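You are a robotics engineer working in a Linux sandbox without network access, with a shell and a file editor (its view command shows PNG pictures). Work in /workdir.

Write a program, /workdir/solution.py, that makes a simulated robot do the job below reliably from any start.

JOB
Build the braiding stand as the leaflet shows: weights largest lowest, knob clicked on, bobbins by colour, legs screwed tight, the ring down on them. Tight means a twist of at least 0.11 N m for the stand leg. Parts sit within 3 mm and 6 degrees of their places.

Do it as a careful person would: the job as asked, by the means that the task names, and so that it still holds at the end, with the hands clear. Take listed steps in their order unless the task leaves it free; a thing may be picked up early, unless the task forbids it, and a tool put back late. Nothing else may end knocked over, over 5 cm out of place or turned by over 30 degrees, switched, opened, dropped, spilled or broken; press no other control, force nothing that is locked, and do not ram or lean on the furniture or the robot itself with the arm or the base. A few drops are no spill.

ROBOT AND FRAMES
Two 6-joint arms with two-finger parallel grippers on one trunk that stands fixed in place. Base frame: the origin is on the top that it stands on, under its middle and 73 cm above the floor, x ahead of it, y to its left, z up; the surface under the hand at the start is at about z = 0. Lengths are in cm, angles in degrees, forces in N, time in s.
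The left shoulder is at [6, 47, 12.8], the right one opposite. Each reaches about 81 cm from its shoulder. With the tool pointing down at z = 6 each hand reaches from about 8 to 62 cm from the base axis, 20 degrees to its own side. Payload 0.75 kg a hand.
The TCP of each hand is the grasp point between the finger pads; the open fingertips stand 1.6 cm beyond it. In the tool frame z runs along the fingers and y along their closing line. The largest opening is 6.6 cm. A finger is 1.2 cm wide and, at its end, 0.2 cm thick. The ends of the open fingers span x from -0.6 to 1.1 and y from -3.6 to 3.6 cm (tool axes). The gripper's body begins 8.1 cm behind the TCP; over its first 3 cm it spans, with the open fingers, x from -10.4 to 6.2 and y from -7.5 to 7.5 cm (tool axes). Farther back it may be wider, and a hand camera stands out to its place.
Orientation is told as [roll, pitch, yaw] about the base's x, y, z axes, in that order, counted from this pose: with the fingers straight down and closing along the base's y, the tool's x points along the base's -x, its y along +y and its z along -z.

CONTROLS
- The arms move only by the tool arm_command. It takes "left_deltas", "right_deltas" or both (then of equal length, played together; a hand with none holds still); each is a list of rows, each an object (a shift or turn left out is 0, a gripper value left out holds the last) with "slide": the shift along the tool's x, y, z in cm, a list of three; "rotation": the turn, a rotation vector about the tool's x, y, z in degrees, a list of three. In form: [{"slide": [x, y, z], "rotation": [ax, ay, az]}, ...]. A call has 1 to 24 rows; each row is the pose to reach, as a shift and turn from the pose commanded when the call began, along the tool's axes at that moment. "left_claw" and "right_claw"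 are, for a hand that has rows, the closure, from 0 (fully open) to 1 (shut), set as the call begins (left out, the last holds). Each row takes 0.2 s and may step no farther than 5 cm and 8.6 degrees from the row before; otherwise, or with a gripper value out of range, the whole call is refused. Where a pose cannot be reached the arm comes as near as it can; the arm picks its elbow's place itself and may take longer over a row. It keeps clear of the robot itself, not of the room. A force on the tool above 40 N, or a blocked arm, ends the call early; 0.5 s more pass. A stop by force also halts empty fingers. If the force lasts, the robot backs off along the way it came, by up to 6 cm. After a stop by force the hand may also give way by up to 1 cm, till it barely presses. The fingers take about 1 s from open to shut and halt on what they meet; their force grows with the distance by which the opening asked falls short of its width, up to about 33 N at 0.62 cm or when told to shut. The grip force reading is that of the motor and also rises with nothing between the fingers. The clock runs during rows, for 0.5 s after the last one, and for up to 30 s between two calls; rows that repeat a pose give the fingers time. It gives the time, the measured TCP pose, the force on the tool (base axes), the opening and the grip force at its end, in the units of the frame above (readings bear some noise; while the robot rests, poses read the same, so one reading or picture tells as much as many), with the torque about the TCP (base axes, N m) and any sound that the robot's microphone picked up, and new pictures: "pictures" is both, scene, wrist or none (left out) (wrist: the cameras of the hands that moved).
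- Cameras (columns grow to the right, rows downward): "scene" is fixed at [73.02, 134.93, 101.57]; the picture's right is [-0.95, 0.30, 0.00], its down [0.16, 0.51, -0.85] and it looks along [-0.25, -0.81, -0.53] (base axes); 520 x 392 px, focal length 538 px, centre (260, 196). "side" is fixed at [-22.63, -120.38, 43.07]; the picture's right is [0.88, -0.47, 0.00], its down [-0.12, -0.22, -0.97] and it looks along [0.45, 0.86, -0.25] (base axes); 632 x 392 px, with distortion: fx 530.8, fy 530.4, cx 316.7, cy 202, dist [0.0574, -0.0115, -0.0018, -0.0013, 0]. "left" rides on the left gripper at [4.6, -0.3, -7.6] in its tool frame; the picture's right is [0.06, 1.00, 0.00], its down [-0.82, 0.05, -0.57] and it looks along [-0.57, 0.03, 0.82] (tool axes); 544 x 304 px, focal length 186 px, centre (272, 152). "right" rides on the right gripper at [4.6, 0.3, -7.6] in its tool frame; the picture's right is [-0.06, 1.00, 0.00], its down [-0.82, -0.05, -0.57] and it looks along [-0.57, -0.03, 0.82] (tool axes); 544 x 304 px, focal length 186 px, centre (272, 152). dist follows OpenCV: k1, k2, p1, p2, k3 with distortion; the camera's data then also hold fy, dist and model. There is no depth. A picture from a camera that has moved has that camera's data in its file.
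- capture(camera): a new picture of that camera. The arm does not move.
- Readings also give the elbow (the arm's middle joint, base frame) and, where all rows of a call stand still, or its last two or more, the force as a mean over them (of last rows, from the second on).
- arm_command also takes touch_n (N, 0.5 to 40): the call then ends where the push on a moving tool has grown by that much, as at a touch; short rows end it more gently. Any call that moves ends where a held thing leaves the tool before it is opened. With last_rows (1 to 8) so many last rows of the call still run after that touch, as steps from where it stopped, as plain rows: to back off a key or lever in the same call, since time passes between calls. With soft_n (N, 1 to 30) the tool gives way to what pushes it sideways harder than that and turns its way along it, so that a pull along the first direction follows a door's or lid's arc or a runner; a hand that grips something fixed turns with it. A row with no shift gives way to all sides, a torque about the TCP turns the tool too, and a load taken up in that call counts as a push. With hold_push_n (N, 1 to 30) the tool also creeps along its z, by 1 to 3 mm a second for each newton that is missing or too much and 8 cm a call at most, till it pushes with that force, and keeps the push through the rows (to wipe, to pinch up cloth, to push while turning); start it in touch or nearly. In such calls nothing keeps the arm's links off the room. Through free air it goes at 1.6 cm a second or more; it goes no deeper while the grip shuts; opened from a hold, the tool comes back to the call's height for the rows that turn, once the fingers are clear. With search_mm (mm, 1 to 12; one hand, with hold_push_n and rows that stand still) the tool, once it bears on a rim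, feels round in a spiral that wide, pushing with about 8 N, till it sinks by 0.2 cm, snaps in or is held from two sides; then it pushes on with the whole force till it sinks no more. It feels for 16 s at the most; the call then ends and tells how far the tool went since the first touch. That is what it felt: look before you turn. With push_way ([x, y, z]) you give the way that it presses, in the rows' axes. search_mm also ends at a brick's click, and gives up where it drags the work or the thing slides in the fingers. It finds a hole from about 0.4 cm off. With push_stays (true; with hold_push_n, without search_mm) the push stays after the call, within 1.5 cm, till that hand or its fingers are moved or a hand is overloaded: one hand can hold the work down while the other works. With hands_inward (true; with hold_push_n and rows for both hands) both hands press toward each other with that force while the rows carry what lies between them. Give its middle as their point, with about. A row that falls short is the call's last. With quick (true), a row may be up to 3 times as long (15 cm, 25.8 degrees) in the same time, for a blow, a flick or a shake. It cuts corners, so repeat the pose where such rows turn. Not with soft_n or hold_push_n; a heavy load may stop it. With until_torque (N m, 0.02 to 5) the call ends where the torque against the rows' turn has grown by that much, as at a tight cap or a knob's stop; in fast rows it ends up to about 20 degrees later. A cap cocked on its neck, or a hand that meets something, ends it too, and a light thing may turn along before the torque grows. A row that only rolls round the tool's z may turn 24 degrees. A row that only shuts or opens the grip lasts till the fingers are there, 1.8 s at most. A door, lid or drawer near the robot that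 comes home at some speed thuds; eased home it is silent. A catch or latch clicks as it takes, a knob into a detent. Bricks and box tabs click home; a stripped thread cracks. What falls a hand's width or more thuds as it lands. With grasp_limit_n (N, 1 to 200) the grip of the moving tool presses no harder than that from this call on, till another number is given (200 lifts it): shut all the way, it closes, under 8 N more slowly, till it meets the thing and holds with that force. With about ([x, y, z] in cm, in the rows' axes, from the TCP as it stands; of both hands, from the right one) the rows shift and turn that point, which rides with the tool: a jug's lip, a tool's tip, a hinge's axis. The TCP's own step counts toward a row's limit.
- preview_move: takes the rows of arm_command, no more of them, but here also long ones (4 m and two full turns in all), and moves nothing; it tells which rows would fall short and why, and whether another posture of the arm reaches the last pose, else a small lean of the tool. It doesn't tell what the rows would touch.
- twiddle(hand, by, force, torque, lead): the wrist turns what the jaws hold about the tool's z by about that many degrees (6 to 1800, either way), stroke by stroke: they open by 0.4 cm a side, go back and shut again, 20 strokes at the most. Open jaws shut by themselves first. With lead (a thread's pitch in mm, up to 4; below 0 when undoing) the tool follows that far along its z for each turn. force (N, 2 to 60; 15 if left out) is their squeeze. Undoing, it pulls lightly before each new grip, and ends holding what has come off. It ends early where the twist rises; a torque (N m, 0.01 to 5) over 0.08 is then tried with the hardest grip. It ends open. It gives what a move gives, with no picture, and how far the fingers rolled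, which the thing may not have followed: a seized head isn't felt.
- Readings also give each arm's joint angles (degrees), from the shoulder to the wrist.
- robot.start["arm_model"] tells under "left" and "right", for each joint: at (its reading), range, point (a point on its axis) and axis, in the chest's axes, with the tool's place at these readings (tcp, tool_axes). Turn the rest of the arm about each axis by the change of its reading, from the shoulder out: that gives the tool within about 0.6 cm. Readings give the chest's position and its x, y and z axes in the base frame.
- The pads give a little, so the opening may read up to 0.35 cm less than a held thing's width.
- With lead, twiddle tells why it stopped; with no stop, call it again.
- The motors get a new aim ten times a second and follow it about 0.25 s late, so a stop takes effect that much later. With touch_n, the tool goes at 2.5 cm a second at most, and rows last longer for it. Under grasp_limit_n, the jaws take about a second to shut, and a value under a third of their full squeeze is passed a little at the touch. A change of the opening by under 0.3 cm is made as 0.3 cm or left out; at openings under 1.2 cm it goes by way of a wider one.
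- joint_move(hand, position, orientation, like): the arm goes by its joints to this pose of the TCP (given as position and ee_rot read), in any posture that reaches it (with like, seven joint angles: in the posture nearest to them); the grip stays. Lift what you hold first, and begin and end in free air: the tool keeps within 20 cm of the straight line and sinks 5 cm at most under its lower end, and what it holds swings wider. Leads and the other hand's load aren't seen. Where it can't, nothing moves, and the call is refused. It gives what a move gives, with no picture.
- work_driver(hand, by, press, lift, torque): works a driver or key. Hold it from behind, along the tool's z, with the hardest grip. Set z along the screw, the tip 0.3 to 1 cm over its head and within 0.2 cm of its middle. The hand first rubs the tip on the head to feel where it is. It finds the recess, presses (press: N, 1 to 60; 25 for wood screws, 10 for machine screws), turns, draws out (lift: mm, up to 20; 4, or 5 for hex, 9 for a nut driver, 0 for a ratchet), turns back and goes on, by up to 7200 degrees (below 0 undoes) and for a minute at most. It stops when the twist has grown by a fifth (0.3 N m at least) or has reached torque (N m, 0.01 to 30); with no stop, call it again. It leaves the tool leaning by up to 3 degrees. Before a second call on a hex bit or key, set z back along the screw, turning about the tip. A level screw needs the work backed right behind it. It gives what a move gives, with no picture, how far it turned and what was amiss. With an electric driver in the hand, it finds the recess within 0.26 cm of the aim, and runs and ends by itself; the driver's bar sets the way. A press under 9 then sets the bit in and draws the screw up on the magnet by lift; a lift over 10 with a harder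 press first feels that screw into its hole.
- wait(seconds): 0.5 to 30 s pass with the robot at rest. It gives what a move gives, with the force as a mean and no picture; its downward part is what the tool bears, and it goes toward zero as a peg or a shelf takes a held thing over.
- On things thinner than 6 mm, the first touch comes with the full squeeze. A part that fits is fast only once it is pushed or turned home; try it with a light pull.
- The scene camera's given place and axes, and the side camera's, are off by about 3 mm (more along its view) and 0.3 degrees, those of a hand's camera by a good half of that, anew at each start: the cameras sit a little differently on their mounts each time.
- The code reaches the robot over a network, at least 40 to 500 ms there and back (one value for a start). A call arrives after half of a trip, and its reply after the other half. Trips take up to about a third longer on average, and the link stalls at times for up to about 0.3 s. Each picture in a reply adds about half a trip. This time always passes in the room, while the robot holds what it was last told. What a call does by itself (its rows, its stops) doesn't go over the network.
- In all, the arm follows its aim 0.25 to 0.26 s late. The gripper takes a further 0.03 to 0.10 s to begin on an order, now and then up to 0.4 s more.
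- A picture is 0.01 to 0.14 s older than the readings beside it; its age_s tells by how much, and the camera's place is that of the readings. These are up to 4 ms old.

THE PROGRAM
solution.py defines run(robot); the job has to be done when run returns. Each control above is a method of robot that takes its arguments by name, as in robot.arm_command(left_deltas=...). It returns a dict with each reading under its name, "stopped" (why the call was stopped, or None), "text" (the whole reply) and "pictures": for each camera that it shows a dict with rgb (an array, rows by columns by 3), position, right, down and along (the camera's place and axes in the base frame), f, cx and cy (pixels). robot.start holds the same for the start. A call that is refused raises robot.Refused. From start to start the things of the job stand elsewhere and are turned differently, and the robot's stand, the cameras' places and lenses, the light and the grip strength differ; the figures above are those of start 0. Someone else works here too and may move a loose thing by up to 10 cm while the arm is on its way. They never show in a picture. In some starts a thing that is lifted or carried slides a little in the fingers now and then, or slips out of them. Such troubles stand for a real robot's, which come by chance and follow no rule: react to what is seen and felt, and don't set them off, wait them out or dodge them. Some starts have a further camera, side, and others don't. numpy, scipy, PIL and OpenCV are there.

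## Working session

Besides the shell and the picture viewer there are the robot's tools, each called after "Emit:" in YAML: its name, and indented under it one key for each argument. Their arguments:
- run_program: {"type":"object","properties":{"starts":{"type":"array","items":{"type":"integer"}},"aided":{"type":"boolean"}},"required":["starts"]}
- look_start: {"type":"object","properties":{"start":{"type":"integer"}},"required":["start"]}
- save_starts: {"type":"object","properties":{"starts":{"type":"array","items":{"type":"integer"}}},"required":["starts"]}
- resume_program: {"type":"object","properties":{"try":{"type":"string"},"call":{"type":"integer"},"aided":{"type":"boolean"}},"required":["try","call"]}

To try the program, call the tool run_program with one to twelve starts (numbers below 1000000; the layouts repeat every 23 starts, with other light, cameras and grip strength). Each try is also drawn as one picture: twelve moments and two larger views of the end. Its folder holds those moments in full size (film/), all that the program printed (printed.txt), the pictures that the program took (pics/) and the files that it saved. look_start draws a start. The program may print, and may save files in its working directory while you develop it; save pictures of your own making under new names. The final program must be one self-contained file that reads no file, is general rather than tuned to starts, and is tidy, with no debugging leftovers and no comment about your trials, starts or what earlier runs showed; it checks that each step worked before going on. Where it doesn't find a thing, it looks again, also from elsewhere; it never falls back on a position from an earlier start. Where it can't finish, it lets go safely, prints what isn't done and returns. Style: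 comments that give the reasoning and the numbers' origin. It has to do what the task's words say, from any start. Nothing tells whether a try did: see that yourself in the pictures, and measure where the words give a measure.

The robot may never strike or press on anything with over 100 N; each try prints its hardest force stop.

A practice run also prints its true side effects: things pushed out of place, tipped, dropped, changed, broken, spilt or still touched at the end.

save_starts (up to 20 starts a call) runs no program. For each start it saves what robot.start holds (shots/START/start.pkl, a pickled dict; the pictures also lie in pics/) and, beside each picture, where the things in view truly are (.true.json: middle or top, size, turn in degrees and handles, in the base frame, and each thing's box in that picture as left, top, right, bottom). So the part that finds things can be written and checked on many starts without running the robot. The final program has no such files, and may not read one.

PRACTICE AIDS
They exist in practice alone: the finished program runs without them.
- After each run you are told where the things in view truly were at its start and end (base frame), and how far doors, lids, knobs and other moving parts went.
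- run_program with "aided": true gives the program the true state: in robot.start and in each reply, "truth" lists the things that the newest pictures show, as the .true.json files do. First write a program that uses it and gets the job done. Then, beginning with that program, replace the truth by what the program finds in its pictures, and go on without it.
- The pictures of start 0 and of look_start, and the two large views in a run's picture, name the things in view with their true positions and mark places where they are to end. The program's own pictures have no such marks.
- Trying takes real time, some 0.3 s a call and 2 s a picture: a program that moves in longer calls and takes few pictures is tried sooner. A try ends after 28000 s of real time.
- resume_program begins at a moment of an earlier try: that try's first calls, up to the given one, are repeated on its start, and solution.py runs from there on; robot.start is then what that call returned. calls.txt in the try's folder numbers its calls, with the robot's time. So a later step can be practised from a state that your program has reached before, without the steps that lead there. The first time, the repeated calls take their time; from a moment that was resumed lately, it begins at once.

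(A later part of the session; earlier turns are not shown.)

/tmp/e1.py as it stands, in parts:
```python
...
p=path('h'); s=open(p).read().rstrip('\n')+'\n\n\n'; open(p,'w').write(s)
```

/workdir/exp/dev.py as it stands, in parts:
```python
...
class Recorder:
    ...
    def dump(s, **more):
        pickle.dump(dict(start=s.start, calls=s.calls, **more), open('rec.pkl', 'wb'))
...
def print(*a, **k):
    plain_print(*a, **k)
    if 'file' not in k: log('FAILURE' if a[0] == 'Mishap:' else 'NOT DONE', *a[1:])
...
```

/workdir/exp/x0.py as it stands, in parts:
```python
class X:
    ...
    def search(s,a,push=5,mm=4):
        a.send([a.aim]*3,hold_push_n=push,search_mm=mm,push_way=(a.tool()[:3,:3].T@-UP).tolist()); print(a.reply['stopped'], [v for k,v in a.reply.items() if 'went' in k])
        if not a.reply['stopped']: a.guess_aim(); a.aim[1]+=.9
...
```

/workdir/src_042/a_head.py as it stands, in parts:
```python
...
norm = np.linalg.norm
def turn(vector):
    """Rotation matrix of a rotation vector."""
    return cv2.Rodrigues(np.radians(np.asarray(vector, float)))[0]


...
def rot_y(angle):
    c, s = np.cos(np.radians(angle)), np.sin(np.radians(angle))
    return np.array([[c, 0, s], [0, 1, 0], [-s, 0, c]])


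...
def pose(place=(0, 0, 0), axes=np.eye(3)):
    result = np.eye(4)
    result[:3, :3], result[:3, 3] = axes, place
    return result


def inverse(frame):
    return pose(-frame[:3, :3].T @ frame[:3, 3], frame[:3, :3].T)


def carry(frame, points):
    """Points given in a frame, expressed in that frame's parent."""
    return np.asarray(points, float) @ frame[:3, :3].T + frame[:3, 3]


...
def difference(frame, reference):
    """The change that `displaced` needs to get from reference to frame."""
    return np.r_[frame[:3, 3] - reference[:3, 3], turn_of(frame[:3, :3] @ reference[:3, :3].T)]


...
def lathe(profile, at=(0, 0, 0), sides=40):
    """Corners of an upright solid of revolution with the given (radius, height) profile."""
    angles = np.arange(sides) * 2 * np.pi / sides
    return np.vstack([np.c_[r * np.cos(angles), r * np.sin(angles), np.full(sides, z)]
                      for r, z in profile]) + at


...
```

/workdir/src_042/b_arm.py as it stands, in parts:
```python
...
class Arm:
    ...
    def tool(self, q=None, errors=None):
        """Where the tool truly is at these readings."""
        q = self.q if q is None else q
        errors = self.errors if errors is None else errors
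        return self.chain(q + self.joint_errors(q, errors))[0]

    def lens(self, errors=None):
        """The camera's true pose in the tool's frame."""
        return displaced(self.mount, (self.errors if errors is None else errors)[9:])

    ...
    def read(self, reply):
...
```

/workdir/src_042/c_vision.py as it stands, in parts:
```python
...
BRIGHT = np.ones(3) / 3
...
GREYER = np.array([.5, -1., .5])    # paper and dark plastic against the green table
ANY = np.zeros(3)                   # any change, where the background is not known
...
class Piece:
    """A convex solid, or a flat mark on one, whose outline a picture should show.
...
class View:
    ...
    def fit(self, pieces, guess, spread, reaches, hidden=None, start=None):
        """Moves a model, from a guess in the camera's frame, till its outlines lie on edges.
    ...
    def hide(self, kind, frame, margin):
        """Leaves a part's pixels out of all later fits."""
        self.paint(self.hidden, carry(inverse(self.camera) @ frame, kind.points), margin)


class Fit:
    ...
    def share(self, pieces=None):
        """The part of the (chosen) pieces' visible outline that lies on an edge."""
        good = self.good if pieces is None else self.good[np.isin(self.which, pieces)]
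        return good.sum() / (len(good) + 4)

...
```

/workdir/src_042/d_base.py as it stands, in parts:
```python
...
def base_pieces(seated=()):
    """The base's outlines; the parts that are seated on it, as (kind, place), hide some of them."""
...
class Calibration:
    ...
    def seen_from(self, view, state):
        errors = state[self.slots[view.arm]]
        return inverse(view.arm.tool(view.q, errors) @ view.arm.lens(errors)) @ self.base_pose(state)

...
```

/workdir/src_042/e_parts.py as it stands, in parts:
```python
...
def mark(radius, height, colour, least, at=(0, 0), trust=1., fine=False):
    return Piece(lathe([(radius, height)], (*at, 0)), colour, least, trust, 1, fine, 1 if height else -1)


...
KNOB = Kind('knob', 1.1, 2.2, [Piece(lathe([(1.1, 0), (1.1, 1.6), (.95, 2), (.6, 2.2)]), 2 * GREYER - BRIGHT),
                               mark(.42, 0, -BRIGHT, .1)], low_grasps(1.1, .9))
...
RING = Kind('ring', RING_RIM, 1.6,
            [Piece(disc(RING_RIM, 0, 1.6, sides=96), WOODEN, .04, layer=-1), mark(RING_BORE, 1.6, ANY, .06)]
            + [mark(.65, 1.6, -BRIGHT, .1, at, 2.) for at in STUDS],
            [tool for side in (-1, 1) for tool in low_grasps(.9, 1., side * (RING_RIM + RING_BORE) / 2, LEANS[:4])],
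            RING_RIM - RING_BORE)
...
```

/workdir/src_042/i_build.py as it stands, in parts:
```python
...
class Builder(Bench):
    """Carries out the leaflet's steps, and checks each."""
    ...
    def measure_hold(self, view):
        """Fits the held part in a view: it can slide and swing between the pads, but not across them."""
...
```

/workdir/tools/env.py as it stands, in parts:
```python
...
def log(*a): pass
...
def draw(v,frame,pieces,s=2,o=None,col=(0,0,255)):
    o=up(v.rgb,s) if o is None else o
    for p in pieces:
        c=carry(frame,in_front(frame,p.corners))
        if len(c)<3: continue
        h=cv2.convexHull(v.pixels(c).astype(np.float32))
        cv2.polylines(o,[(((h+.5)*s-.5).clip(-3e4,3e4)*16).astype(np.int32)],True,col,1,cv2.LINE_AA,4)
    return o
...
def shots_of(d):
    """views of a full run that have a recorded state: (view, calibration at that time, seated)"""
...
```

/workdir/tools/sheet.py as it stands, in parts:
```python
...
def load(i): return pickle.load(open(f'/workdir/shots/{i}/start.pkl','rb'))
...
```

```bash
cd /workdir && grep -l "measure_hold" tools/*.py; cat tools/env.py; sed -n 20,80p exp/dev.py; awk '$1>=585 && $1<=700' runs/051_start34/log.txt | grep -v "observe\|stance\|world\| route\|poise\|sink" | cut -c1-130 | head -70
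```

```text
tools/t39.py
tools/t45.py
tools/t46.py
tools/t47.py
tools/t53.py
tools/t73.py
tools/t75.py
import sys,glob,time; sys.path[:0]=['/workdir/tools']
from sheet import *
_last=last; tile=grid
for f in sorted(glob.glob('/workdir/src/[a-y]_*.py')): exec(compile(open(f).read(),f,'exec'))
def log(*a): pass
def shot(*a,**k): pass
def show_world(*a): pass
np.set_printoptions(precision=2,suppress=True,linewidth=200)
def draw(v,frame,pieces,s=2,o=None,col=(0,0,255)):
    o=up(v.rgb,s) if o is None else o
    for p in pieces:
        c=carry(frame,in_front(frame,p.corners))
        if len(c)<3: continue
        h=cv2.convexHull(v.pixels(c).astype(np.float32))
        cv2.polylines(o,[(((h+.5)*s-.5).clip(-3e4,3e4)*16).astype(np.int32)],True,col,1,cv2.LINE_AA,4)
    return o
class Stub:
    def __init__(s,start): s.start=start
def views_of(d):
    """(index, picture, last readings) of every capture in a recorded run"""
    r=rec(d); arms={k:Arm(Stub(r['start']),k) for k in ('left','right')}; out=[]
    for i,(n,kw,rp) in enumerate(r['calls']):
        if n=='capture' and kw['camera'] in arms:
            a=arms[kw['camera']]; p=dict(pic(rp)); p['rgb']=cv2.imdecode(p['rgb'],1)
            a.q=a.refined(a.q,camera_pose(p)@inverse(a.mount)); v=View(p,a); v.i=i; v.truth=rp.get('truth'); out.append(v)
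        elif 'left_position' in rp:
            for a in arms.values(): a.read(rp)
    return r,arms,out
def survey(d):
    r,arms,vs=views_of(d); C=Calibration([arms['left'],arms['right']]); tags={i:t for t,i in r['tags'] if t!='state'}
    C.state[:]=r['tags'][-1][1]
    for v in vs: v.tag=tags.get(v.i,'cal')
    return r,C,vs

KINDS={k.name:k for k in WEIGHTS+[KNOB,LEG,RING]+list(BOBBINS.values())}
def shots_of(d):
    """views of a full run that have a recorded state: (view, calibration at that time, seated)"""
    r=rec(d); arms={k:Arm(Stub(r['start']),k) for k in ('left','right')}; C=Calibration([arms['left'],arms['right']]); tags={int(f.split('/')[-1][1:5]):f.split('_')[-1][:-4] for f in glob.glob(d+'/s[0-9]*.jpg')}
    for i,(n,kw,rp) in enumerate(r['calls']):
        if n=='capture' and i+1 in r['states']:
            st=r['states'][i+1]; C.state[:]=st['state']; C.spread=st['spread'].copy(); a=arms[kw['camera']]; p=dict(pic(rp)); p['rgb']=cv2.imdecode(p['rgb'],1)
            a.load=KINDS.get(st['load']); a.held=st['held']
            a.q=a.refined(a.q,camera_pose(p)@inverse(a.mount)); v=View(p,a); v.i=i+1; v.tag=tags.get(i+1); yield v,C,[(KINDS[k],x) for k,x in st['seated']]
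        elif 'left_position' in rp:
            for a in arms.values(): a.read(rp)
            return r
        return call
    def dump(s, **more):
        pickle.dump(dict(start=s.start, calls=s.calls, **more), open('rec.pkl', 'wb'))
STATES = {}
def shot(view, tag, *models, s=2):
    if not LOG: return
    o = cv2.resize(view.rgb, None, fx=s, fy=s, interpolation=cv2.INTER_CUBIC)
    for frame, pieces in models:
        for p in pieces:
            c = carry(frame, in_front(frame, p.corners))
            if len(c) < 3: continue
            h = cv2.convexHull(view.pixels(c).astype(np.float32))
            cv2.polylines(o, [(((h + .5) * s - .5).clip(-3e4, 3e4) * 16).astype(np.int32)], True, (0, 0, 255), 1, cv2.LINE_AA, 4)
    cv2.imwrite('s%04d_%s.jpg' % (len(REC.calls), tag), o[..., ::-1], [cv2.IMWRITE_JPEG_QUALITY, 90])
    import copy
    STATES[len(REC.calls)] = dict(state=BUILDER.calibration.state.copy(), spread=BUILDER.calibration.spread.copy(), held=view.arm.held, load=view.arm.load and view.arm.load.name, seated=[(k.name, p) for k, p in BUILDER.seated])
def show_world(b):
    if not LOG: return
    o = np.full((800, 560, 3), 255, np.uint8); f = lambda p: (int(60 + p[0] * 6), int(370 - p[1] * 6))
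    for x, y, r, t in sorted(b.obstacles().tolist(), key=lambda c: c[3]):
        if r < 100: cv2.circle(o, f((x, y)), max(1, int(r * 6)), (int(max(0, 230 - t * 8)),) * 3, -1)
    for p in b.loose:
        if p.worth > .5: cv2.putText(o, '%s%.0f' % (p.kind.name[:3], p.worth * 100), f(p.place), 0, .4, (0, 0, 255))
    cv2.imwrite('s%04d_world.jpg' % len(REC.calls), o)
    log('world', [(p.kind.name, p.place.round(1).tolist(), round(float(p.worth), 2)) for p in b.loose if p.worth > .55])
plain_run, plain_init, plain_print = run, Builder.__init__, print
def noted_init(s, robot):
    global BUILDER
    BUILDER = s; plain_init(s, robot)
Builder.__init__ = noted_init
def print(*a, **k):
    plain_print(*a, **k)
    if 'file' not in k: log('FAILURE' if a[0] == 'Mishap:' else 'NOT DONE', *a[1:])
def run(robot):
    global REC
    REC = Recorder(robot); t0 = time.time()
    try:
        plain_run(REC); log('DONE')
    except Exception:
        log(traceback.format_exc()); plain_print(traceback.format_exc()[-400:])
    finally:
        log('real %.0f cpu %.0f' % (time.time() - t0, time.process_time())); REC.dump(states=STATES)
 586   load 0.76 217 [-0.02  0.    0.04  0.02 -0.1   0.  ] 2.84
 586   base 0.95 173 [ 0.   -0.   -0.02 -0.    0.05 -0.03]
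 591  peck [-0. -0.] [0.06 0.03]
 599   load 0.78 232 [ 0.2  -0.04 -0.23  0.4   1.   -0.  ] 2.84
 599   base 0.93 51 [ 0.04  0.02 -0.02 -0.01 -0.19  0.12]
 599  seat [-0.05  0.05  0.11] 
 602 INSTALL red bobbin [-3.1  -9.21  2.2 ]
 602  move 4.9 relay 4.9 [ 19.92 -42.    -0.01] 0
 602   right lean 22 [   7.67   -8.95  145.86    9.15   63.21 -161.27] [ 61.5   13.56 110.97 -12.91  34.74  29.87]
 607   close red bobbin 0.94 321 [ 19.53 -42.03  -0.11] 0
 607   close red bobbin 0.94 321 [ 19.53 -42.03  -0.11] 0
 607   close red bobbin 0.22 89 [ 21.04 -42.67   0.21] 0
 614  grip 3.02 [-0.05  0.    0.18  0.   -0.31 -0.  ]
 618   load 0.87 258 [-0.18  0.01  0.09 -0.03  1.46 -0.  ] 3.02
 618   base 0.75 219 [ 0.24  0.16  0.1  -0.02  0.07  0.05]
 620   load 0.93 278 [-0.   -0.   -0.03  0.09 -0.33  0.  ] 3.02
 620   base 0.76 216 [0.04 0.03 0.01 0.05 0.05 0.03]
 624  peck [-0. -0.] [0.06 0.03]
 628  missed [0.29 0.33 2.15]
 630   load 0.91 272 [ 0.28 -0.04 -0.3   1.14  6.85  0.  ] 2.99
 630   base 0.76 215 [ 0.01  0.02 -0.01  0.04  0.04  0.04]
 633  peck [-0.04 -0.04] [-0.03  0.04]
 635  missed [0.06 0.15 2.36]
 637   load 0.91 274 [ 0.07 -0.01 -0.05  0.2   1.9  -0.  ] 2.99
 637   base 0.61 178 [ 0.06  0.07  0.07  0.04  0.12 -0.03]
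 640  peck [-0.04 -0.12] [-0.   -0.08]
 642  missed [0.09 0.03 2.31]
 644   load 0.92 270 [ 0.08  0.   -0.1   0.03  1.97 -0.  ] 2.95
 644   base 0.62 186 [0.   0.02 0.   0.03 0.02 0.01]
 647  peck [-0.16 -0.  ] [-0.2   0.12]
 649  missed [-0.09  0.27  2.34]
 651   load 0.91 266 [ 0.11 -0.   -0.12  0.14  3.11  0.  ] 2.95
 651   base 0.56 173 [ 0.07  0.04  0.04  0.03  0.11 -0.01]
 653  peck [-0.08 -0.12] [ 0.06 -0.12]
 655  missed [0.16 0.04 2.32]
 657   load 0.92 269 [ 0.06  0.03 -0.12 -0.85  1.32  0.  ] 2.92
 657   base 0.55 172 [0.04 0.01 0.02 0.02 0.01 0.01]
 660  peck [-0.16 -0.08] [-0.07 -0.04]
 664  missed [0.17 0.3  2.25]
 666   load 0.83 120 [ 0.16  0.01 -0.27 -0.04  5.29  0.  ] 2.81
 666   base 0.50 164 [0.09 0.03 0.05 0.04 0.15 0.01]
 666 FAILURE the base is not where it was
 669 board [32.5  0.   0. ] 0.52
 669   base 0.95 166 [-0.26 -0.25 -0.24  0.   -0.2   0.19]
 671   load 0.78 113 [-0.    0.01  0.03 -0.4   0.24  0.  ] 2.84
 671   base 0.70 237 [ 0.1  -0.04 -0.02  0.05  0.45 -0.1 ]
 673   load 0.85 121 [-0.02 -0.01 -0.02  0.59 -0.7  -0.  ] 2.81
 673   base 0.69 235 [ 0.04 -0.02  0.02  0.04  0.02  0.  ]
 675   load 0.85 121 [ 0.    0.01  0.04  0.08  0.45 -0.  ] 2.81
 675   base 0.83 160 [-0.06  0.04  0.06 -0.   -0.06  0.03]
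 677   load 0.85 121 [ 0.01 -0.01 -0.04 -0.15  0.15 -0.  ] 2.81
 677   base 0.80 136 [-0.04  0.02 -0.01 -0.   -0.    0.02]
 680  peck [-0. -0.] [0.06 0.09]
 686   load 0.88 129 [ 0.06 -0.   -0.16  0.28  1.56 -0.  ] 2.81
 686   base 0.94 163 [-0.    0.01 -0.01 -0.    0.22 -0.02]
 686  seat [-0.19 -0.06  0.12] 
 689 INSTALL green bobbin [9.21 3.1  2.2 ]
 689  move 2.3 relay 2.3 [ 32.04 -20.54  -0.02] 0
 689   right lean 15 [ 45.01   6.8  124.28  -0.62  33.27   2.07] [53.45 49.06 47.78  0.73 67.49 -2.9 ]
 692   close green bobbin 0.94 321 [ 32.08 -20.41  -0.04] 0
 692   close green bobbin 0.93 318 [ 32.08 -20.41  -0.04] 0
 699  grip 2.95 [-0.01  0.   -0.05 -0.   -0.73 -0.  ]
```

```bash
cd /workdir && python3 - <<'E'
import cv2,numpy as np
d='runs/051_start34/'
t=[cv2.imread(d+'s%04d_load.jpg'%n)[:400,150:950] for n in (618,620,657,675)]
cv2.imwrite('view/a.png',np.vstack([np.hstack(t[:2]),np.hstack(t[2:])]))
E
sed -n 40,110p src/d_base.py
```

```text
    ARM_DOUBT = np.r_[[2.5] * 6, [.7] * 3, [.2] * 3, [.2] * 3]      # as the robot's data sheet has it
    ARM_DRIFT = np.r_[[.01] * 6, np.zeros(9)]
    VIEW_NOISE = np.diag(np.r_[[.03] * 3, [.08] * 3] ** 2)          # what the error model leaves over

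    def __init__(self, arms):
        self.slots = {arm: slice(15 * k, 15 * k + 15) for k, arm in enumerate(arms)}
        self.state = np.zeros(33)
        self.spread = np.diag(np.r_[self.ARM_DOUBT, self.ARM_DOUBT, 1, 1, 1] ** 2)
        for arm, slot in self.slots.items():
            arm.errors = self.state[slot]       # a view into the state, so the arms stay up to date

    @property
    def base(self):
        return self.base_pose(self.state)

    @staticmethod
    def base_pose(state):
        return pose((state[30], state[31], 0), rot_z(state[32]))

    def set_base(self, place, doubt):
        """Starts afresh from a rough (x, y, yaw) that is good to about `doubt` cm."""
        self.state[30:] = place
        self.spread[30:], self.spread[:, 30:] = 0, 0
        self.spread[30:, 30:] = np.diag([doubt, doubt, 3 * doubt]) ** 2

    def loosen(self, doubt):
        """The base stands loose: a touch may have shifted it by about this much."""
        self.spread[30:, 30:] += np.diag([doubt, doubt, 4 * doubt]) ** 2

    def seen_from(self, view, state):
        errors = state[self.slots[view.arm]]
        return inverse(view.arm.tool(view.q, errors) @ view.arm.lens(errors)) @ self.base_pose(state)

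    def slopes(self, function):
        """A pose that depends on the state, and its derivative by the state."""
        now = function(self.state)
        return now, np.array([difference(function(self.state + step), now) / .01
                              for step in .01 * np.eye(33)]).T

    def observe(self, view, pieces, hidden=None, start=None):
        """Fits the base in a view and learns from it; tells whether the picture agrees."""
        guess, slopes = self.slopes(lambda state: self.seen_from(view, state))
        expected = slopes @ self.spread @ slopes.T + self.VIEW_NOISE
        # Search as far as the base's corners can be off. Thin pegs only help once the board is near.
        doubt = np.sqrt(np.trace(expected[:3, :3])) + .2 * np.sqrt(np.trace(expected[3:, 3:]))
        reach = 2 * doubt * view.focal / norm(guess[:3, 3])
        rough = [r for r in (20, 14, 10) if r < 1.5 * reach]
        if rough:
            board = pieces[:1] + [piece for piece in pieces if piece.colour is None]
            start = view.fit(board, guess, expected, rough, hidden, start).frame
        fit = view.fit(pieces, guess, expected, (6, 4, 3, 2, 2), hidden, start)
        log('  base %.2f %d' % (fit.share(), fit.count), difference(fit.frame, guess))  #D
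        if fit.count < 60 or fit.share() < .55:
            # Too little to learn from, as from right above, where the board's rim blurs into its shadow.
            # What there is of the rim, or else the pegs, can still vouch for the base's place.
            agreeing = max(fit.share(), fit.share(range(1, len(pieces))))
            return agreeing > .5 and norm(difference(fit.frame, guess)[:3]) < .3
        gain = self.spread @ slopes.T @ np.linalg.inv(expected)
        change = gain @ difference(fit.frame, guess)
        self.state += change
        self.spread += gain @ (fit.spread - expected) @ gain.T
        # Linearising over a large correction is off by some 5 % of it; that much is left open.
        drift = np.r_[self.ARM_DRIFT, self.ARM_DRIFT, .005, .005, .01]
        self.spread = (self.spread + self.spread.T) / 2 + np.diag((.05 * change) ** 2 + drift ** 2)
        return True
```

View /workdir/view/a.png

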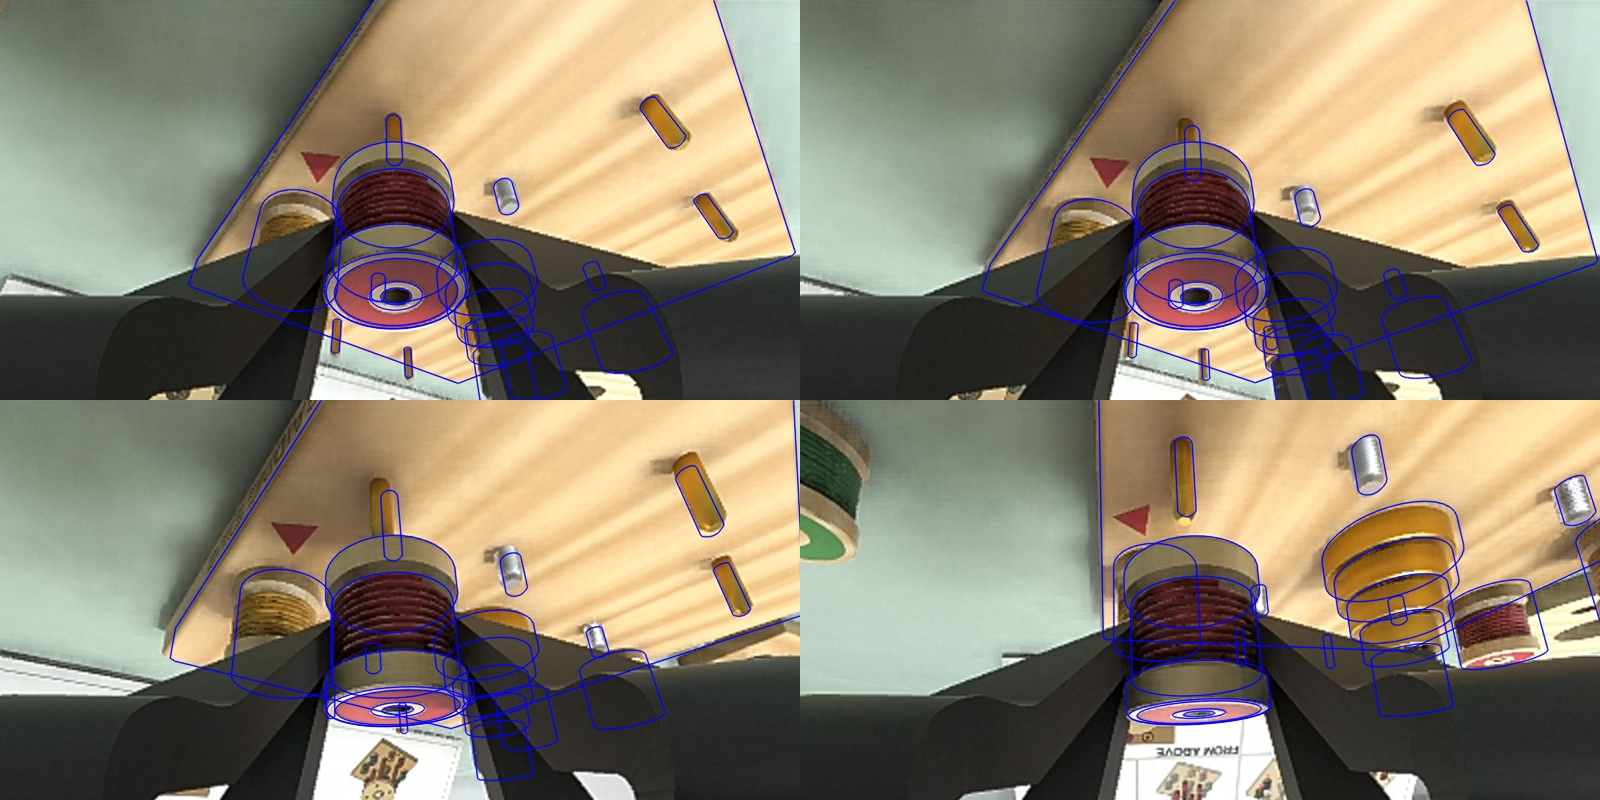

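```bash
cd /workdir && cat > tools/t90.py <<'E'
exec(open('/workdir/tools/env.py').read())
import pickle
ds=[d for d in sorted(glob.glob('runs/0[45]*_start*')) if d[5:8] in ('041','042','051')]
out=[]
for d in ds[int(sys.argv[1])::2]:
    for v,C,seated in shots_of(d):
        if v.tag!='load' or v.arm.load is RING: continue
        v.hide(v.arm.load,v.arm.tool()@v.arm.held,5)
        pieces=base_pieces(seated); pegs=range(1,len(pieces))
        guess,slopes=C.slopes(lambda s:C.seen_from(v,s)); ex=slopes@C.spread@slopes.T+C.VIEW_NOISE
        doubt=np.sqrt(np.trace(ex[:3,:3]))+.2*np.sqrt(np.trace(ex[3:,3:])); reach=2*doubt*v.focal/norm(guess[:3,3]); start=None
        rough=[r for r in (20,14,10) if r<1.5*reach]
        if rough: start=v.fit(pieces[:1]+[p for p in pieces if p.colour is None],guess,ex,rough,None,None).frame
        a=v.fit(pieces,guess,ex,(6,4,3,2,2),None,start)
        b0=v.fit(pieces[1:],guess,ex,(6,4,3),None,a.frame)
        b=v.fit(pieces,guess,ex,(2,2),None,b0.frame)
        foot=carry(inverse(a.frame)@inverse(v.arm.lens()),v.arm.held[:3,3]); footb=carry(inverse(b.frame)@inverse(v.arm.lens()),v.arm.held[:3,3])
        n=int(np.isin(a.which,pegs).sum())
        out.append((d[5:],v.i,v.arm.load.name,a.share(),a.share(pegs),b.share(),b.share(pegs),n,a.count,norm((foot-footb)[:2]),len(rough)))
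pickle.dump(out,open('/tmp/o%s.pkl'%sys.argv[1],'wb'))
E
(python3 tools/t90.py 0 & python3 tools/t90.py 1; wait); cat > /tmp/s.py <<'E'
import pickle,numpy as np
o=pickle.load(open('/tmp/o0.pkl','rb'))+pickle.load(open('/tmp/o1.pkl','rb'))
print(len(o),np.percentile([x[9] for x in o],[50,90,99]))
for x in o:
    if x[9]>.09: print('%s %d %s a %.2f/%.2f b %.2f/%.2f n%d c%d d %.2f r%d'%x)
E
python3 /tmp/s.py
```

```text
1940 [0.00103402 0.02136173 0.15320126]
041_start148 449 green bobbin a 0.93/0.66 b 0.66/0.64 n25 c141 d 0.16 r1
041_start150 385 green bobbin a 0.80/0.55 b 0.32/0.56 n54 c105 d 0.12 r0
041_start152 270 yellow bobbin a 0.76/0.65 b 0.70/0.69 n194 c258 d 0.12 r0
041_start152 272 yellow bobbin a 0.79/0.66 b 0.72/0.68 n195 c275 d 0.09 r0
041_start152 377 green bobbin a 0.93/0.57 b 0.65/0.57 n24 c154 d 0.13 r1
041_start152 475 blue bobbin a 0.95/0.79 b 0.78/0.83 n25 c117 d 0.10 r1
041_start154 352 green bobbin a 0.81/0.52 b 0.60/0.68 n67 c151 d 0.10 r2
041_start154 370 green bobbin a 0.30/0.57 b 0.15/0.46 n52 c59 d 0.12 r0
041_start154 446 blue bobbin a 0.95/0.79 b 0.80/0.79 n25 c112 d 0.13 r1
041_start156 379 green bobbin a 0.78/0.37 b 0.79/0.46 n63 c148 d 0.10 r0
041_start156 405 green bobbin a 0.39/0.53 b 0.24/0.43 n55 c74 d 0.11 r0
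041_start156 499 blue bobbin a 0.97/0.00 b 0.66/0.00 n0 c111 d 0.26 r3
041_start156 529 blue bobbin a 0.94/0.77 b 0.81/0.80 n26 c109 d 0.12 r2
042_start160 374 green bobbin a 0.77/0.46 b 0.32/0.56 n50 c110 d 0.13 r0
042_start160 376 green bobbin a 0.74/0.40 b 0.50/0.63 n58 c105 d 0.10 r0
042_start162 224 yellow bobbin a 0.80/0.55 b 0.81/0.59 n102 c191 d 0.11 r2
042_start162 367 green bobbin a 0.83/0.38 b 0.37/0.66 n48 c158 d 0.18 r0
042_start162 378 green bobbin a 0.57/0.36 b 0.83/0.59 n74 c119 d 0.14 r1
042_start164 375 green bobbin a 0.84/0.51 b 0.16/0.52 n51 c169 d 0.22 r0
042_start164 445 blue bobbin a 0.96/0.83 b 0.82/0.83 n25 c109 d 0.14 r1
042_start179 430 blue bobbin a 0.98/0.71 b 0.55/0.20 n10 c178 d 0.24 r0
042_start179 475 blue bobbin a 0.96/0.86 b 0.83/0.86 n25 c107 d 0.11 r1
042_start202 374 green bobbin a 0.85/0.52 b 0.34/0.57 n52 c157 d 0.13 r0
042_start202 431 blue bobbin a 0.91/0.57 b 0.72/0.70 n19 c98 d 0.11 r0
042_start202 444 blue bobbin a 0.96/0.83 b 0.84/0.87 n26 c111 d 0.11 r2
051_start357 381 green bobbin a 0.78/0.49 b 0.38/0.52 n57 c109 d 0.11 r0
051_start374 360 green bobbin a 0.95/0.00 b 0.28/0.00 n0 c150 d 0.19 r0
051_start374 415 green bobbin a 0.84/0.42 b 0.35/0.58 n48 c158 d 0.17 r0
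051_start385 406 blue bobbin a 0.93/0.35 b 0.53/0.27 n13 c171 d 0.16 r0
041_start149 266 yellow bobbin a 0.80/0.56 b 0.57/0.64 n131 c284 d 0.13 r0
041_start151 262 yellow bobbin a 0.86/0.71 b 0.73/0.65 n163 c296 d 0.10 r0
041_start153 398 green bobbin a 0.62/0.28 b 0.34/0.55 n57 c86 d 0.12 r0
041_start155 435 green bobbin a 0.74/0.26 b 0.31/0.54 n50 c141 d 0.18 r0
041_start155 445 green bobbin a 0.65/0.27 b 0.30/0.58 n81 c132 d 0.20 r1
042_start161 384 green bobbin a 0.70/0.31 b 0.29/0.53 n55 c96 d 0.14 r0
042_start163 222 yellow bobbin a 0.82/0.46 b 0.77/0.62 n78 c204 d 0.11 r2
042_start165 400 green bobbin a 0.94/0.43 b 0.41/0.61 n24 c259 d 0.17 r1
042_start165 496 blue bobbin a 0.86/0.82 b 0.71/0.82 n24 c102 d 0.13 r1
042_start167 402 green bobbin a 0.73/0.35 b 0.35/0.47 n51 c97 d 0.13 r0
042_start167 404 green bobbin a 0.71/0.36 b 0.46/0.44 n60 c99 d 0.11 r0
042_start167 677 leg a 0.89/0.46 b 0.70/0.68 n24 c120 d 0.13 r1
042_start181 302 red bobbin a 0.86/0.59 b 0.85/0.56 n35 c100 d 0.11 r2
051_start322 375 green bobbin a 0.82/0.57 b 0.39/0.67 n54 c122 d 0.09 r2
051_start34 442 knob a 0.89/0.00 b 0.00/0.00 n0 c32 d 0.14 r0
051_start34 523 yellow bobbin a 0.81/0.50 b 0.61/0.64 n134 c285 d 0.20 r0
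051_start34 618 red bobbin a 0.74/0.41 b 0.75/0.67 n119 c219 d 0.25 r1
051_start34 637 red bobbin a 0.61/0.34 b 0.62/0.51 n123 c181 d 0.29 r0
051_start34 651 red bobbin a 0.56/0.34 b 0.41/0.47 n131 c172 d 0.22 r0
051_start34 666 red bobbin a 0.49/0.25 b 0.38/0.40 n153 c163 d 0.20 r0
051_start373 307 yellow bobbin a 0.77/0.45 b 0.55/0.71 n116 c313 d 0.25 r1
051_start381 268 yellow bobbin a 0.84/0.69 b 0.74/0.70 n178 c294 d 0.12 r0
051_start381 411 green bobbin a 0.76/0.48 b 0.65/0.61 n96 c167 d 0.09 r2
051_start381 428 blue bobbin a 0.89/0.85 b 0.36/0.82 n23 c136 d 0.19 r0
051_start392 253 yellow bobbin a 0.83/0.59 b 0.83/0.62 n95 c194 d 0.11 r2
051_start392 406 green bobbin a 0.79/0.37 b 0.35/0.54 n50 c144 d 0.16 r0
051_start392 416 green bobbin a 0.71/0.34 b 0.39/0.49 n73 c133 d 0.20 r1
```

```bash
cd /workdir && cat > tools/t91.py <<'E'
exec(open('/workdir/tools/env.py').read())
ds=[d for d in sorted(glob.glob('runs/0[45]*_start*')) if d[5:8] in ('040','041','042','051')]
t=[]
for d in ds:
    for v,C,seated in shots_of(d):
        if v.tag=='load' and v.arm.load is KNOB:
            im=np.log(v.rgb[70:200,222:322].astype(np.float32)+10)
            t.append(cv2.resize(np.uint8(np.clip((im-2.6)*130,0,255)),None,fx=1.3,fy=1.3,interpolation=cv2.INTER_CUBIC)); break
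cv2.imwrite('view/a.png',np.vstack([np.hstack(t[i:i+12]) for i in range(0,48,12)])[...,::-1])
E
python3 tools/t91.py
```

```text
(no output)
```

View /workdir/view/a.png

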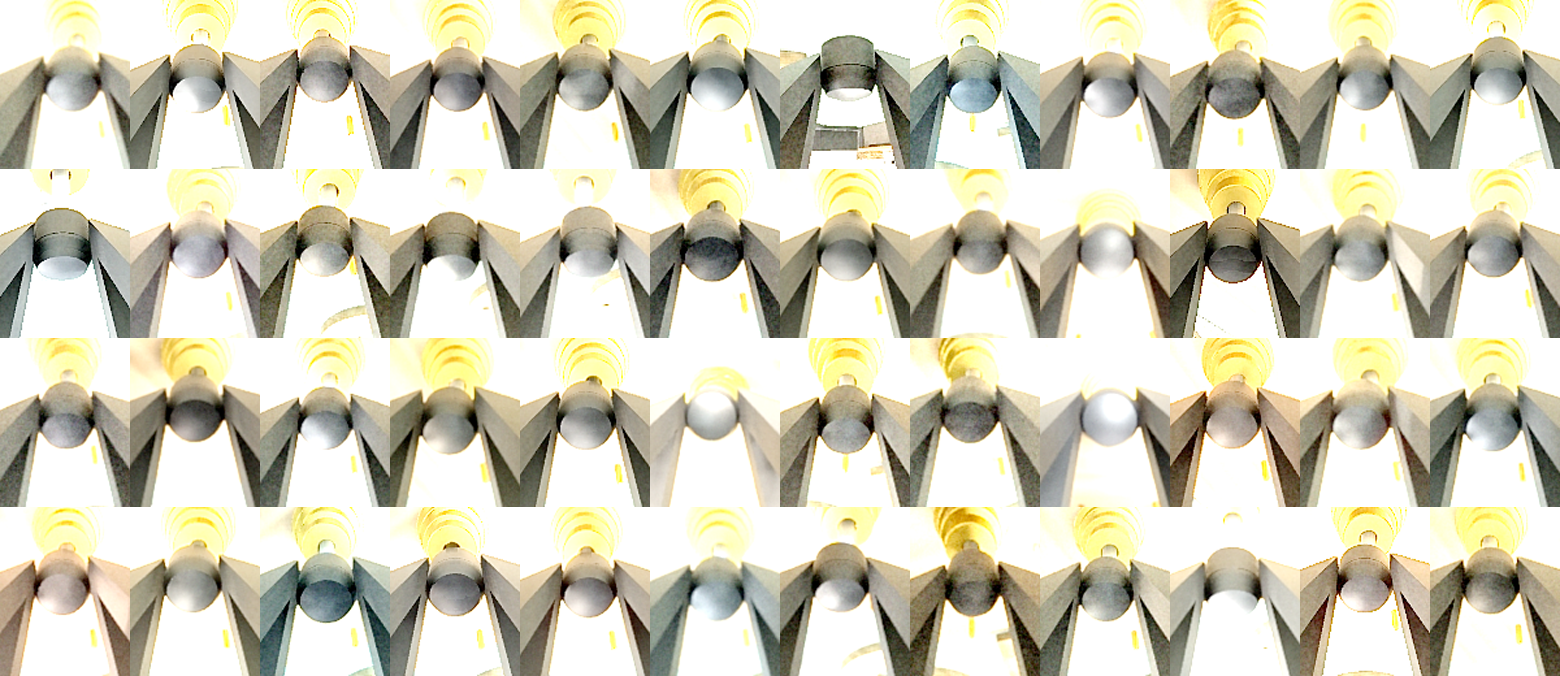

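```bash
cd /workdir && cat > tools/t92.py <<'E'
exec(open('/workdir/tools/env.py').read())
import copy,re
ds=[d for d in sorted(glob.glob('runs/0[45]*_start*')) if d[5:8] in ('040','041','042','051')]
cases=[]
for d in ds:
    L=open(d+'/log.txt').read()
    for v,C,seated in shots_of(d):
        if v.tag=='load' and v.arm.load is KNOB:
            m=re.search(r'\n\s*%d   load \S+ \d+ \[(.*?)\]'%v.i,L); ch=np.array(m.group(1).split(),float)
            after=v.arm.held; prior=pose(after[:3,3]-ch[:3],turn(-ch[3:])@after[:3,:3])
            v.arm=copy.copy(v.arm); v.arm.errors=v.arm.errors.copy(); cases.append((d[5:],v,prior)); break
base=list(KNOB.pieces)
class B: pass
def trial(pieces,show=False):
    KNOB.in_hand=pieces; R=[]
    for n,v,prior in cases:
        v.arm.held=prior; got=[]
        globals()['log']=lambda *a:got.append(a)
        Builder.measure_hold(None,v); s=got[-1][0].split(); R.append([float(s[1]),float(s[2]),*got[-1][1][[0,2,4]]])
        if show and (abs(R[-1][4])>3 or abs(R[-1][2])>.25): print('   ',n,np.array(R[-1]))
    R=np.array(R); return 'share %.2f min %.2f n %.0f | mean %s sd %s max %s'%(R[:,0].mean(),R[:,0].min(),R[:,1].mean(),R[:,2:].mean(0),R[:,2:].std(0),abs(R[:,2:]).max(0))
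if __name__=='__main__':
  print('old',trial(base,True))
  for r,z in eval(sys.argv[1]):
    print(r,z,trial(base+[mark(r,z,ANY,.08)]),flush=True)
E
(python3 tools/t92.py "[(1.08,1.6),(1.08,1.75),(1.08,1.9)]" > /tmp/a0 & python3 tools/t92.py "[(1.0,1.9),(1.08,2.0),(1.0,2.05)]" >/tmp/a1; wait); cat /tmp/a0; tail -3 /tmp/a1
```

```text
    051_start34 [  0.89  34.    -0.61   0.19 -13.78]
old share 0.87 min 0.74 n 35 | mean [-0.06  0.02 -0.41] sd [0.1  0.08 2.03] max [ 0.61  0.22 13.78]
1.08 1.6 share 0.83 min 0.64 n 60 | mean [ -0.09  -0.34 -10.87] sd [0.31 0.42 8.69] max [ 0.98  1.52 27.64]
1.08 1.75 share 0.87 min 0.73 n 63 | mean [ 0.01 -0.25 -5.78] sd [0.12 0.22 5.98] max [ 0.52  0.59 19.5 ]
1.08 1.9 share 0.90 min 0.79 n 65 | mean [-0.1   0.21  4.45] sd [0.12 0.17 6.77] max [ 0.75  0.51 27.87]
1.0 1.9 share 0.90 min 0.63 n 65 | mean [-0.06  0.13  4.4 ] sd [0.07 0.14 2.32] max [0.23 0.5  6.13]
1.08 2.0 share 0.78 min 0.60 n 56 | mean [-0.09  0.11  2.58] sd [ 0.21  0.29 11.73] max [ 0.9   1.01 31.78]
1.0 2.05 share 0.88 min 0.70 n 64 | mean [-0.1   0.2   2.18] sd [0.06 0.14 2.18] max [0.26 0.55 5.  ]
```

```bash
cd /workdir && (python3 tools/t92.py "[(1.05,1.85),(1.08,1.82),(1.03,1.85),(1.03,1.9)]" > /tmp/a0 & python3 tools/t92.py "[(1.05,1.95),(1.03,2.0),(1.0,1.8),(1.05,1.8)]" >/tmp/a1; wait); tail -4 /tmp/a0; tail -4 /tmp/a1; cat > /tmp/v.py <<'E'
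import sys; sys.argv=['x','[]']
exec(open('/workdir/tools/t92.py').read().split("if __name__")[0])
t=[]
for k in (1,6,12,15,21,41,43,46):
    n,v,prior=cases[k]; v.arm.held=prior; KNOB.in_hand=base; Builder.measure_hold(None,v)
    im=np.uint8(np.clip((np.log(v.rgb.astype(np.float32)+10)-2.6)*100,0,255)); o=up(im,5)
    f=inverse(v.arm.lens())@(v.arm.held if '34' not in n else prior)
    o=draw(v,f,base[:1]+[mark(1.05,1.85,ANY,.08)],5,o)
    t.append(o[85*5:175*5,235*5:310*5])
cv2.imwrite('view/a.png',np.vstack([np.hstack(t[:4]),np.hstack(t[4:])])[...,::-1])
E
python3 /tmp/v.py
```

```text
1.05 1.85 share 0.89 min 0.71 n 64 | mean [-0.07  0.07  1.14] sd [0.15 0.27 7.35] max [ 0.87  0.96 22.43]
1.08 1.82 share 0.88 min 0.77 n 64 | mean [-0.05 -0.01 -0.7 ] sd [0.1  0.25 7.78] max [ 0.53  0.53 19.38]
1.03 1.85 share 0.89 min 0.73 n 65 | mean [-0.05  0.06  2.21] sd [0.08 0.21 6.86] max [ 0.28  0.61 21.87]
1.03 1.9 share 0.90 min 0.81 n 65 | mean [-0.06  0.12  3.58] sd [0.08 0.18 4.69] max [ 0.32  0.49 11.46]
1.05 1.95 share 0.90 min 0.78 n 65 | mean [-0.09  0.18  3.46] sd [0.11 0.16 5.83] max [ 0.64  0.42 25.58]
1.03 2.0 share 0.88 min 0.78 n 64 | mean [-0.08  0.18  3.42] sd [0.06 0.16 3.11] max [0.23 0.41 6.4 ]
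1.0 1.8 share 0.87 min 0.71 n 63 | mean [ 0.02 -0.34 -5.76] sd [0.24 0.45 8.84] max [ 0.81  0.97 19.85]
1.05 1.8 share 0.88 min 0.76 n 64 | mean [-0.04 -0.04 -0.6 ] sd [0.15 0.32 7.91] max [ 0.87  0.93 17.64]
```

View /workdir/view/a.png

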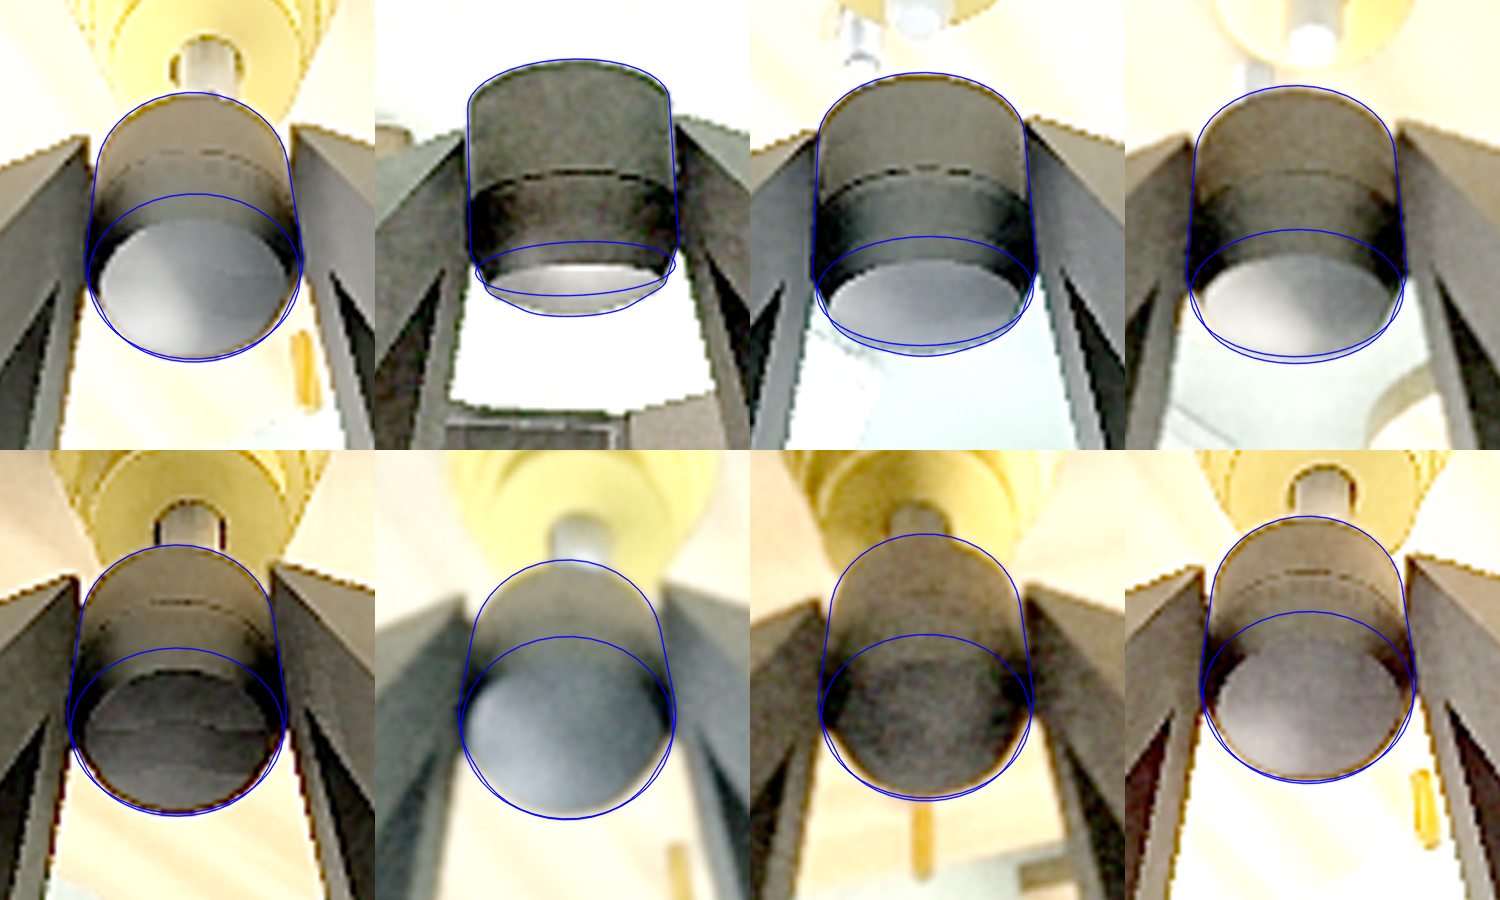

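```bash
cd /workdir && cat > /tmp/v.py <<'E'
import sys; A=eval(sys.argv[1]); sys.argv=['x','[]']
exec(open('/workdir/tools/t92.py').read().split("if __name__")[0])
for r,z,zs,top in A:
    body=Piece(lathe([(1.1,0),(1.1,zs),(r,z),(top,2.2)]),2*GREYER-BRIGHT)
    print(r,z,zs,top,trial([body,mark(r,z,ANY,.08)]),flush=True)
E
(python3 /tmp/v.py "[(.92,2.05,1.6,.5),(.9,2.0,1.6,.5),(.9,2.05,1.6,.4),(.88,2.0,1.5,.4),(.93,2.0,1.5,.4)]" > /tmp/a0 & python3 /tmp/v.py "[(.95,2.0,1.6,.6),(.9,2.1,1.6,.5),(.88,2.05,1.6,.4),(.93,1.97,1.6,.4),(.9,1.95,1.5,.4)]" >/tmp/a1; wait); cat /tmp/a0 /tmp/a1
```

```text
0.92 2.05 1.6 0.5 share 0.91 min 0.80 n 67 | mean [-0.05  0.04  0.29] sd [0.06 0.1  0.67] max [0.2  0.29 2.91]
0.9 2.0 1.6 0.5 share 0.90 min 0.69 n 66 | mean [-0.01 -0.1  -0.07] sd [0.06 0.1  1.14] max [0.14 0.29 6.68]
0.9 2.05 1.6 0.4 share 0.90 min 0.75 n 66 | mean [-0.02 -0.04 -0.41] sd [0.08 0.09 1.2 ] max [0.34 0.27 6.29]
0.88 2.0 1.5 0.4 share 0.91 min 0.78 n 67 | mean [ 0.02 -0.19 -0.71] sd [0.06 0.12 1.47] max [0.14 0.39 6.05]
0.93 2.0 1.5 0.4 share 0.91 min 0.81 n 67 | mean [-0.04 -0.    1.04] sd [0.05 0.09 0.5 ] max [0.19 0.31 2.3 ]
0.95 2.0 1.6 0.6 share 0.91 min 0.81 n 66 | mean [-0.06  0.08  1.88] sd [0.06 0.09 0.52] max [0.22 0.26 2.83]
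0.9 2.1 1.6 0.5 share 0.91 min 0.72 n 67 | mean [-0.06  0.04 -1.  ] sd [0.06 0.11 0.64] max [0.2  0.29 2.55]
0.88 2.05 1.6 0.4 share 0.90 min 0.70 n 66 | mean [-0.01 -0.11 -1.24] sd [0.06 0.11 1.34] max [0.14 0.31 5.78]
0.93 1.97 1.6 0.4 share 0.91 min 0.81 n 66 | mean [-0.02 -0.04  1.29] sd [0.05 0.09 0.58] max [0.17 0.22 3.05]
0.9 1.95 1.5 0.4 share 0.91 min 0.77 n 66 | mean [ 0.03 -0.2   0.46] sd [0.07 0.08 1.35] max [0.34 0.38 6.77]
```

```bash
cd /workdir && cat > /tmp/v.py <<'E'
import sys; k=int(sys.argv[1]); sys.argv=['x','[]']
exec(open('/workdir/tools/t92.py').read().split("if __name__")[0])
new=[Piece(lathe([(1.1,0),(1.1,1.6),(.92,2.05),(.5,2.2)]),2*GREYER-BRIGHT),mark(.92,2.05,ANY,.08)]
KNOB.in_hand=(base,new)[k]; rng=np.random.default_rng(0); R=[]
for n,v,prior in cases:
  for _ in range(3):
    a=rng.uniform(-20,20); x,z=rng.uniform(-.5,.5,2)
    v.arm.held=pose((x,0,1+z),rot_y(a))@pose((0,0,-1))@prior; Builder.measure_hold(None,v); R.append(abs(difference(v.arm.held,prior)[[0,2,4]]))
print(k,np.percentile(R,[50,80,95],axis=0).tolist().__repr__()[:0],np.percentile(R,[50,80,95],axis=0))
E
(python3 /tmp/v.py 0 > /tmp/a0 & python3 /tmp/v.py 1 >/tmp/a1; wait); cat /tmp/a0 /tmp/a1
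```

```text
0  [[ 0.06  0.19  7.07]
 [ 0.16  0.3  14.31]
 [ 0.5   0.49 17.76]]
1  [[ 0.06  0.08  0.64]
 [ 0.13  0.25  7.2 ]
 [ 0.27  0.47 16.22]]
```

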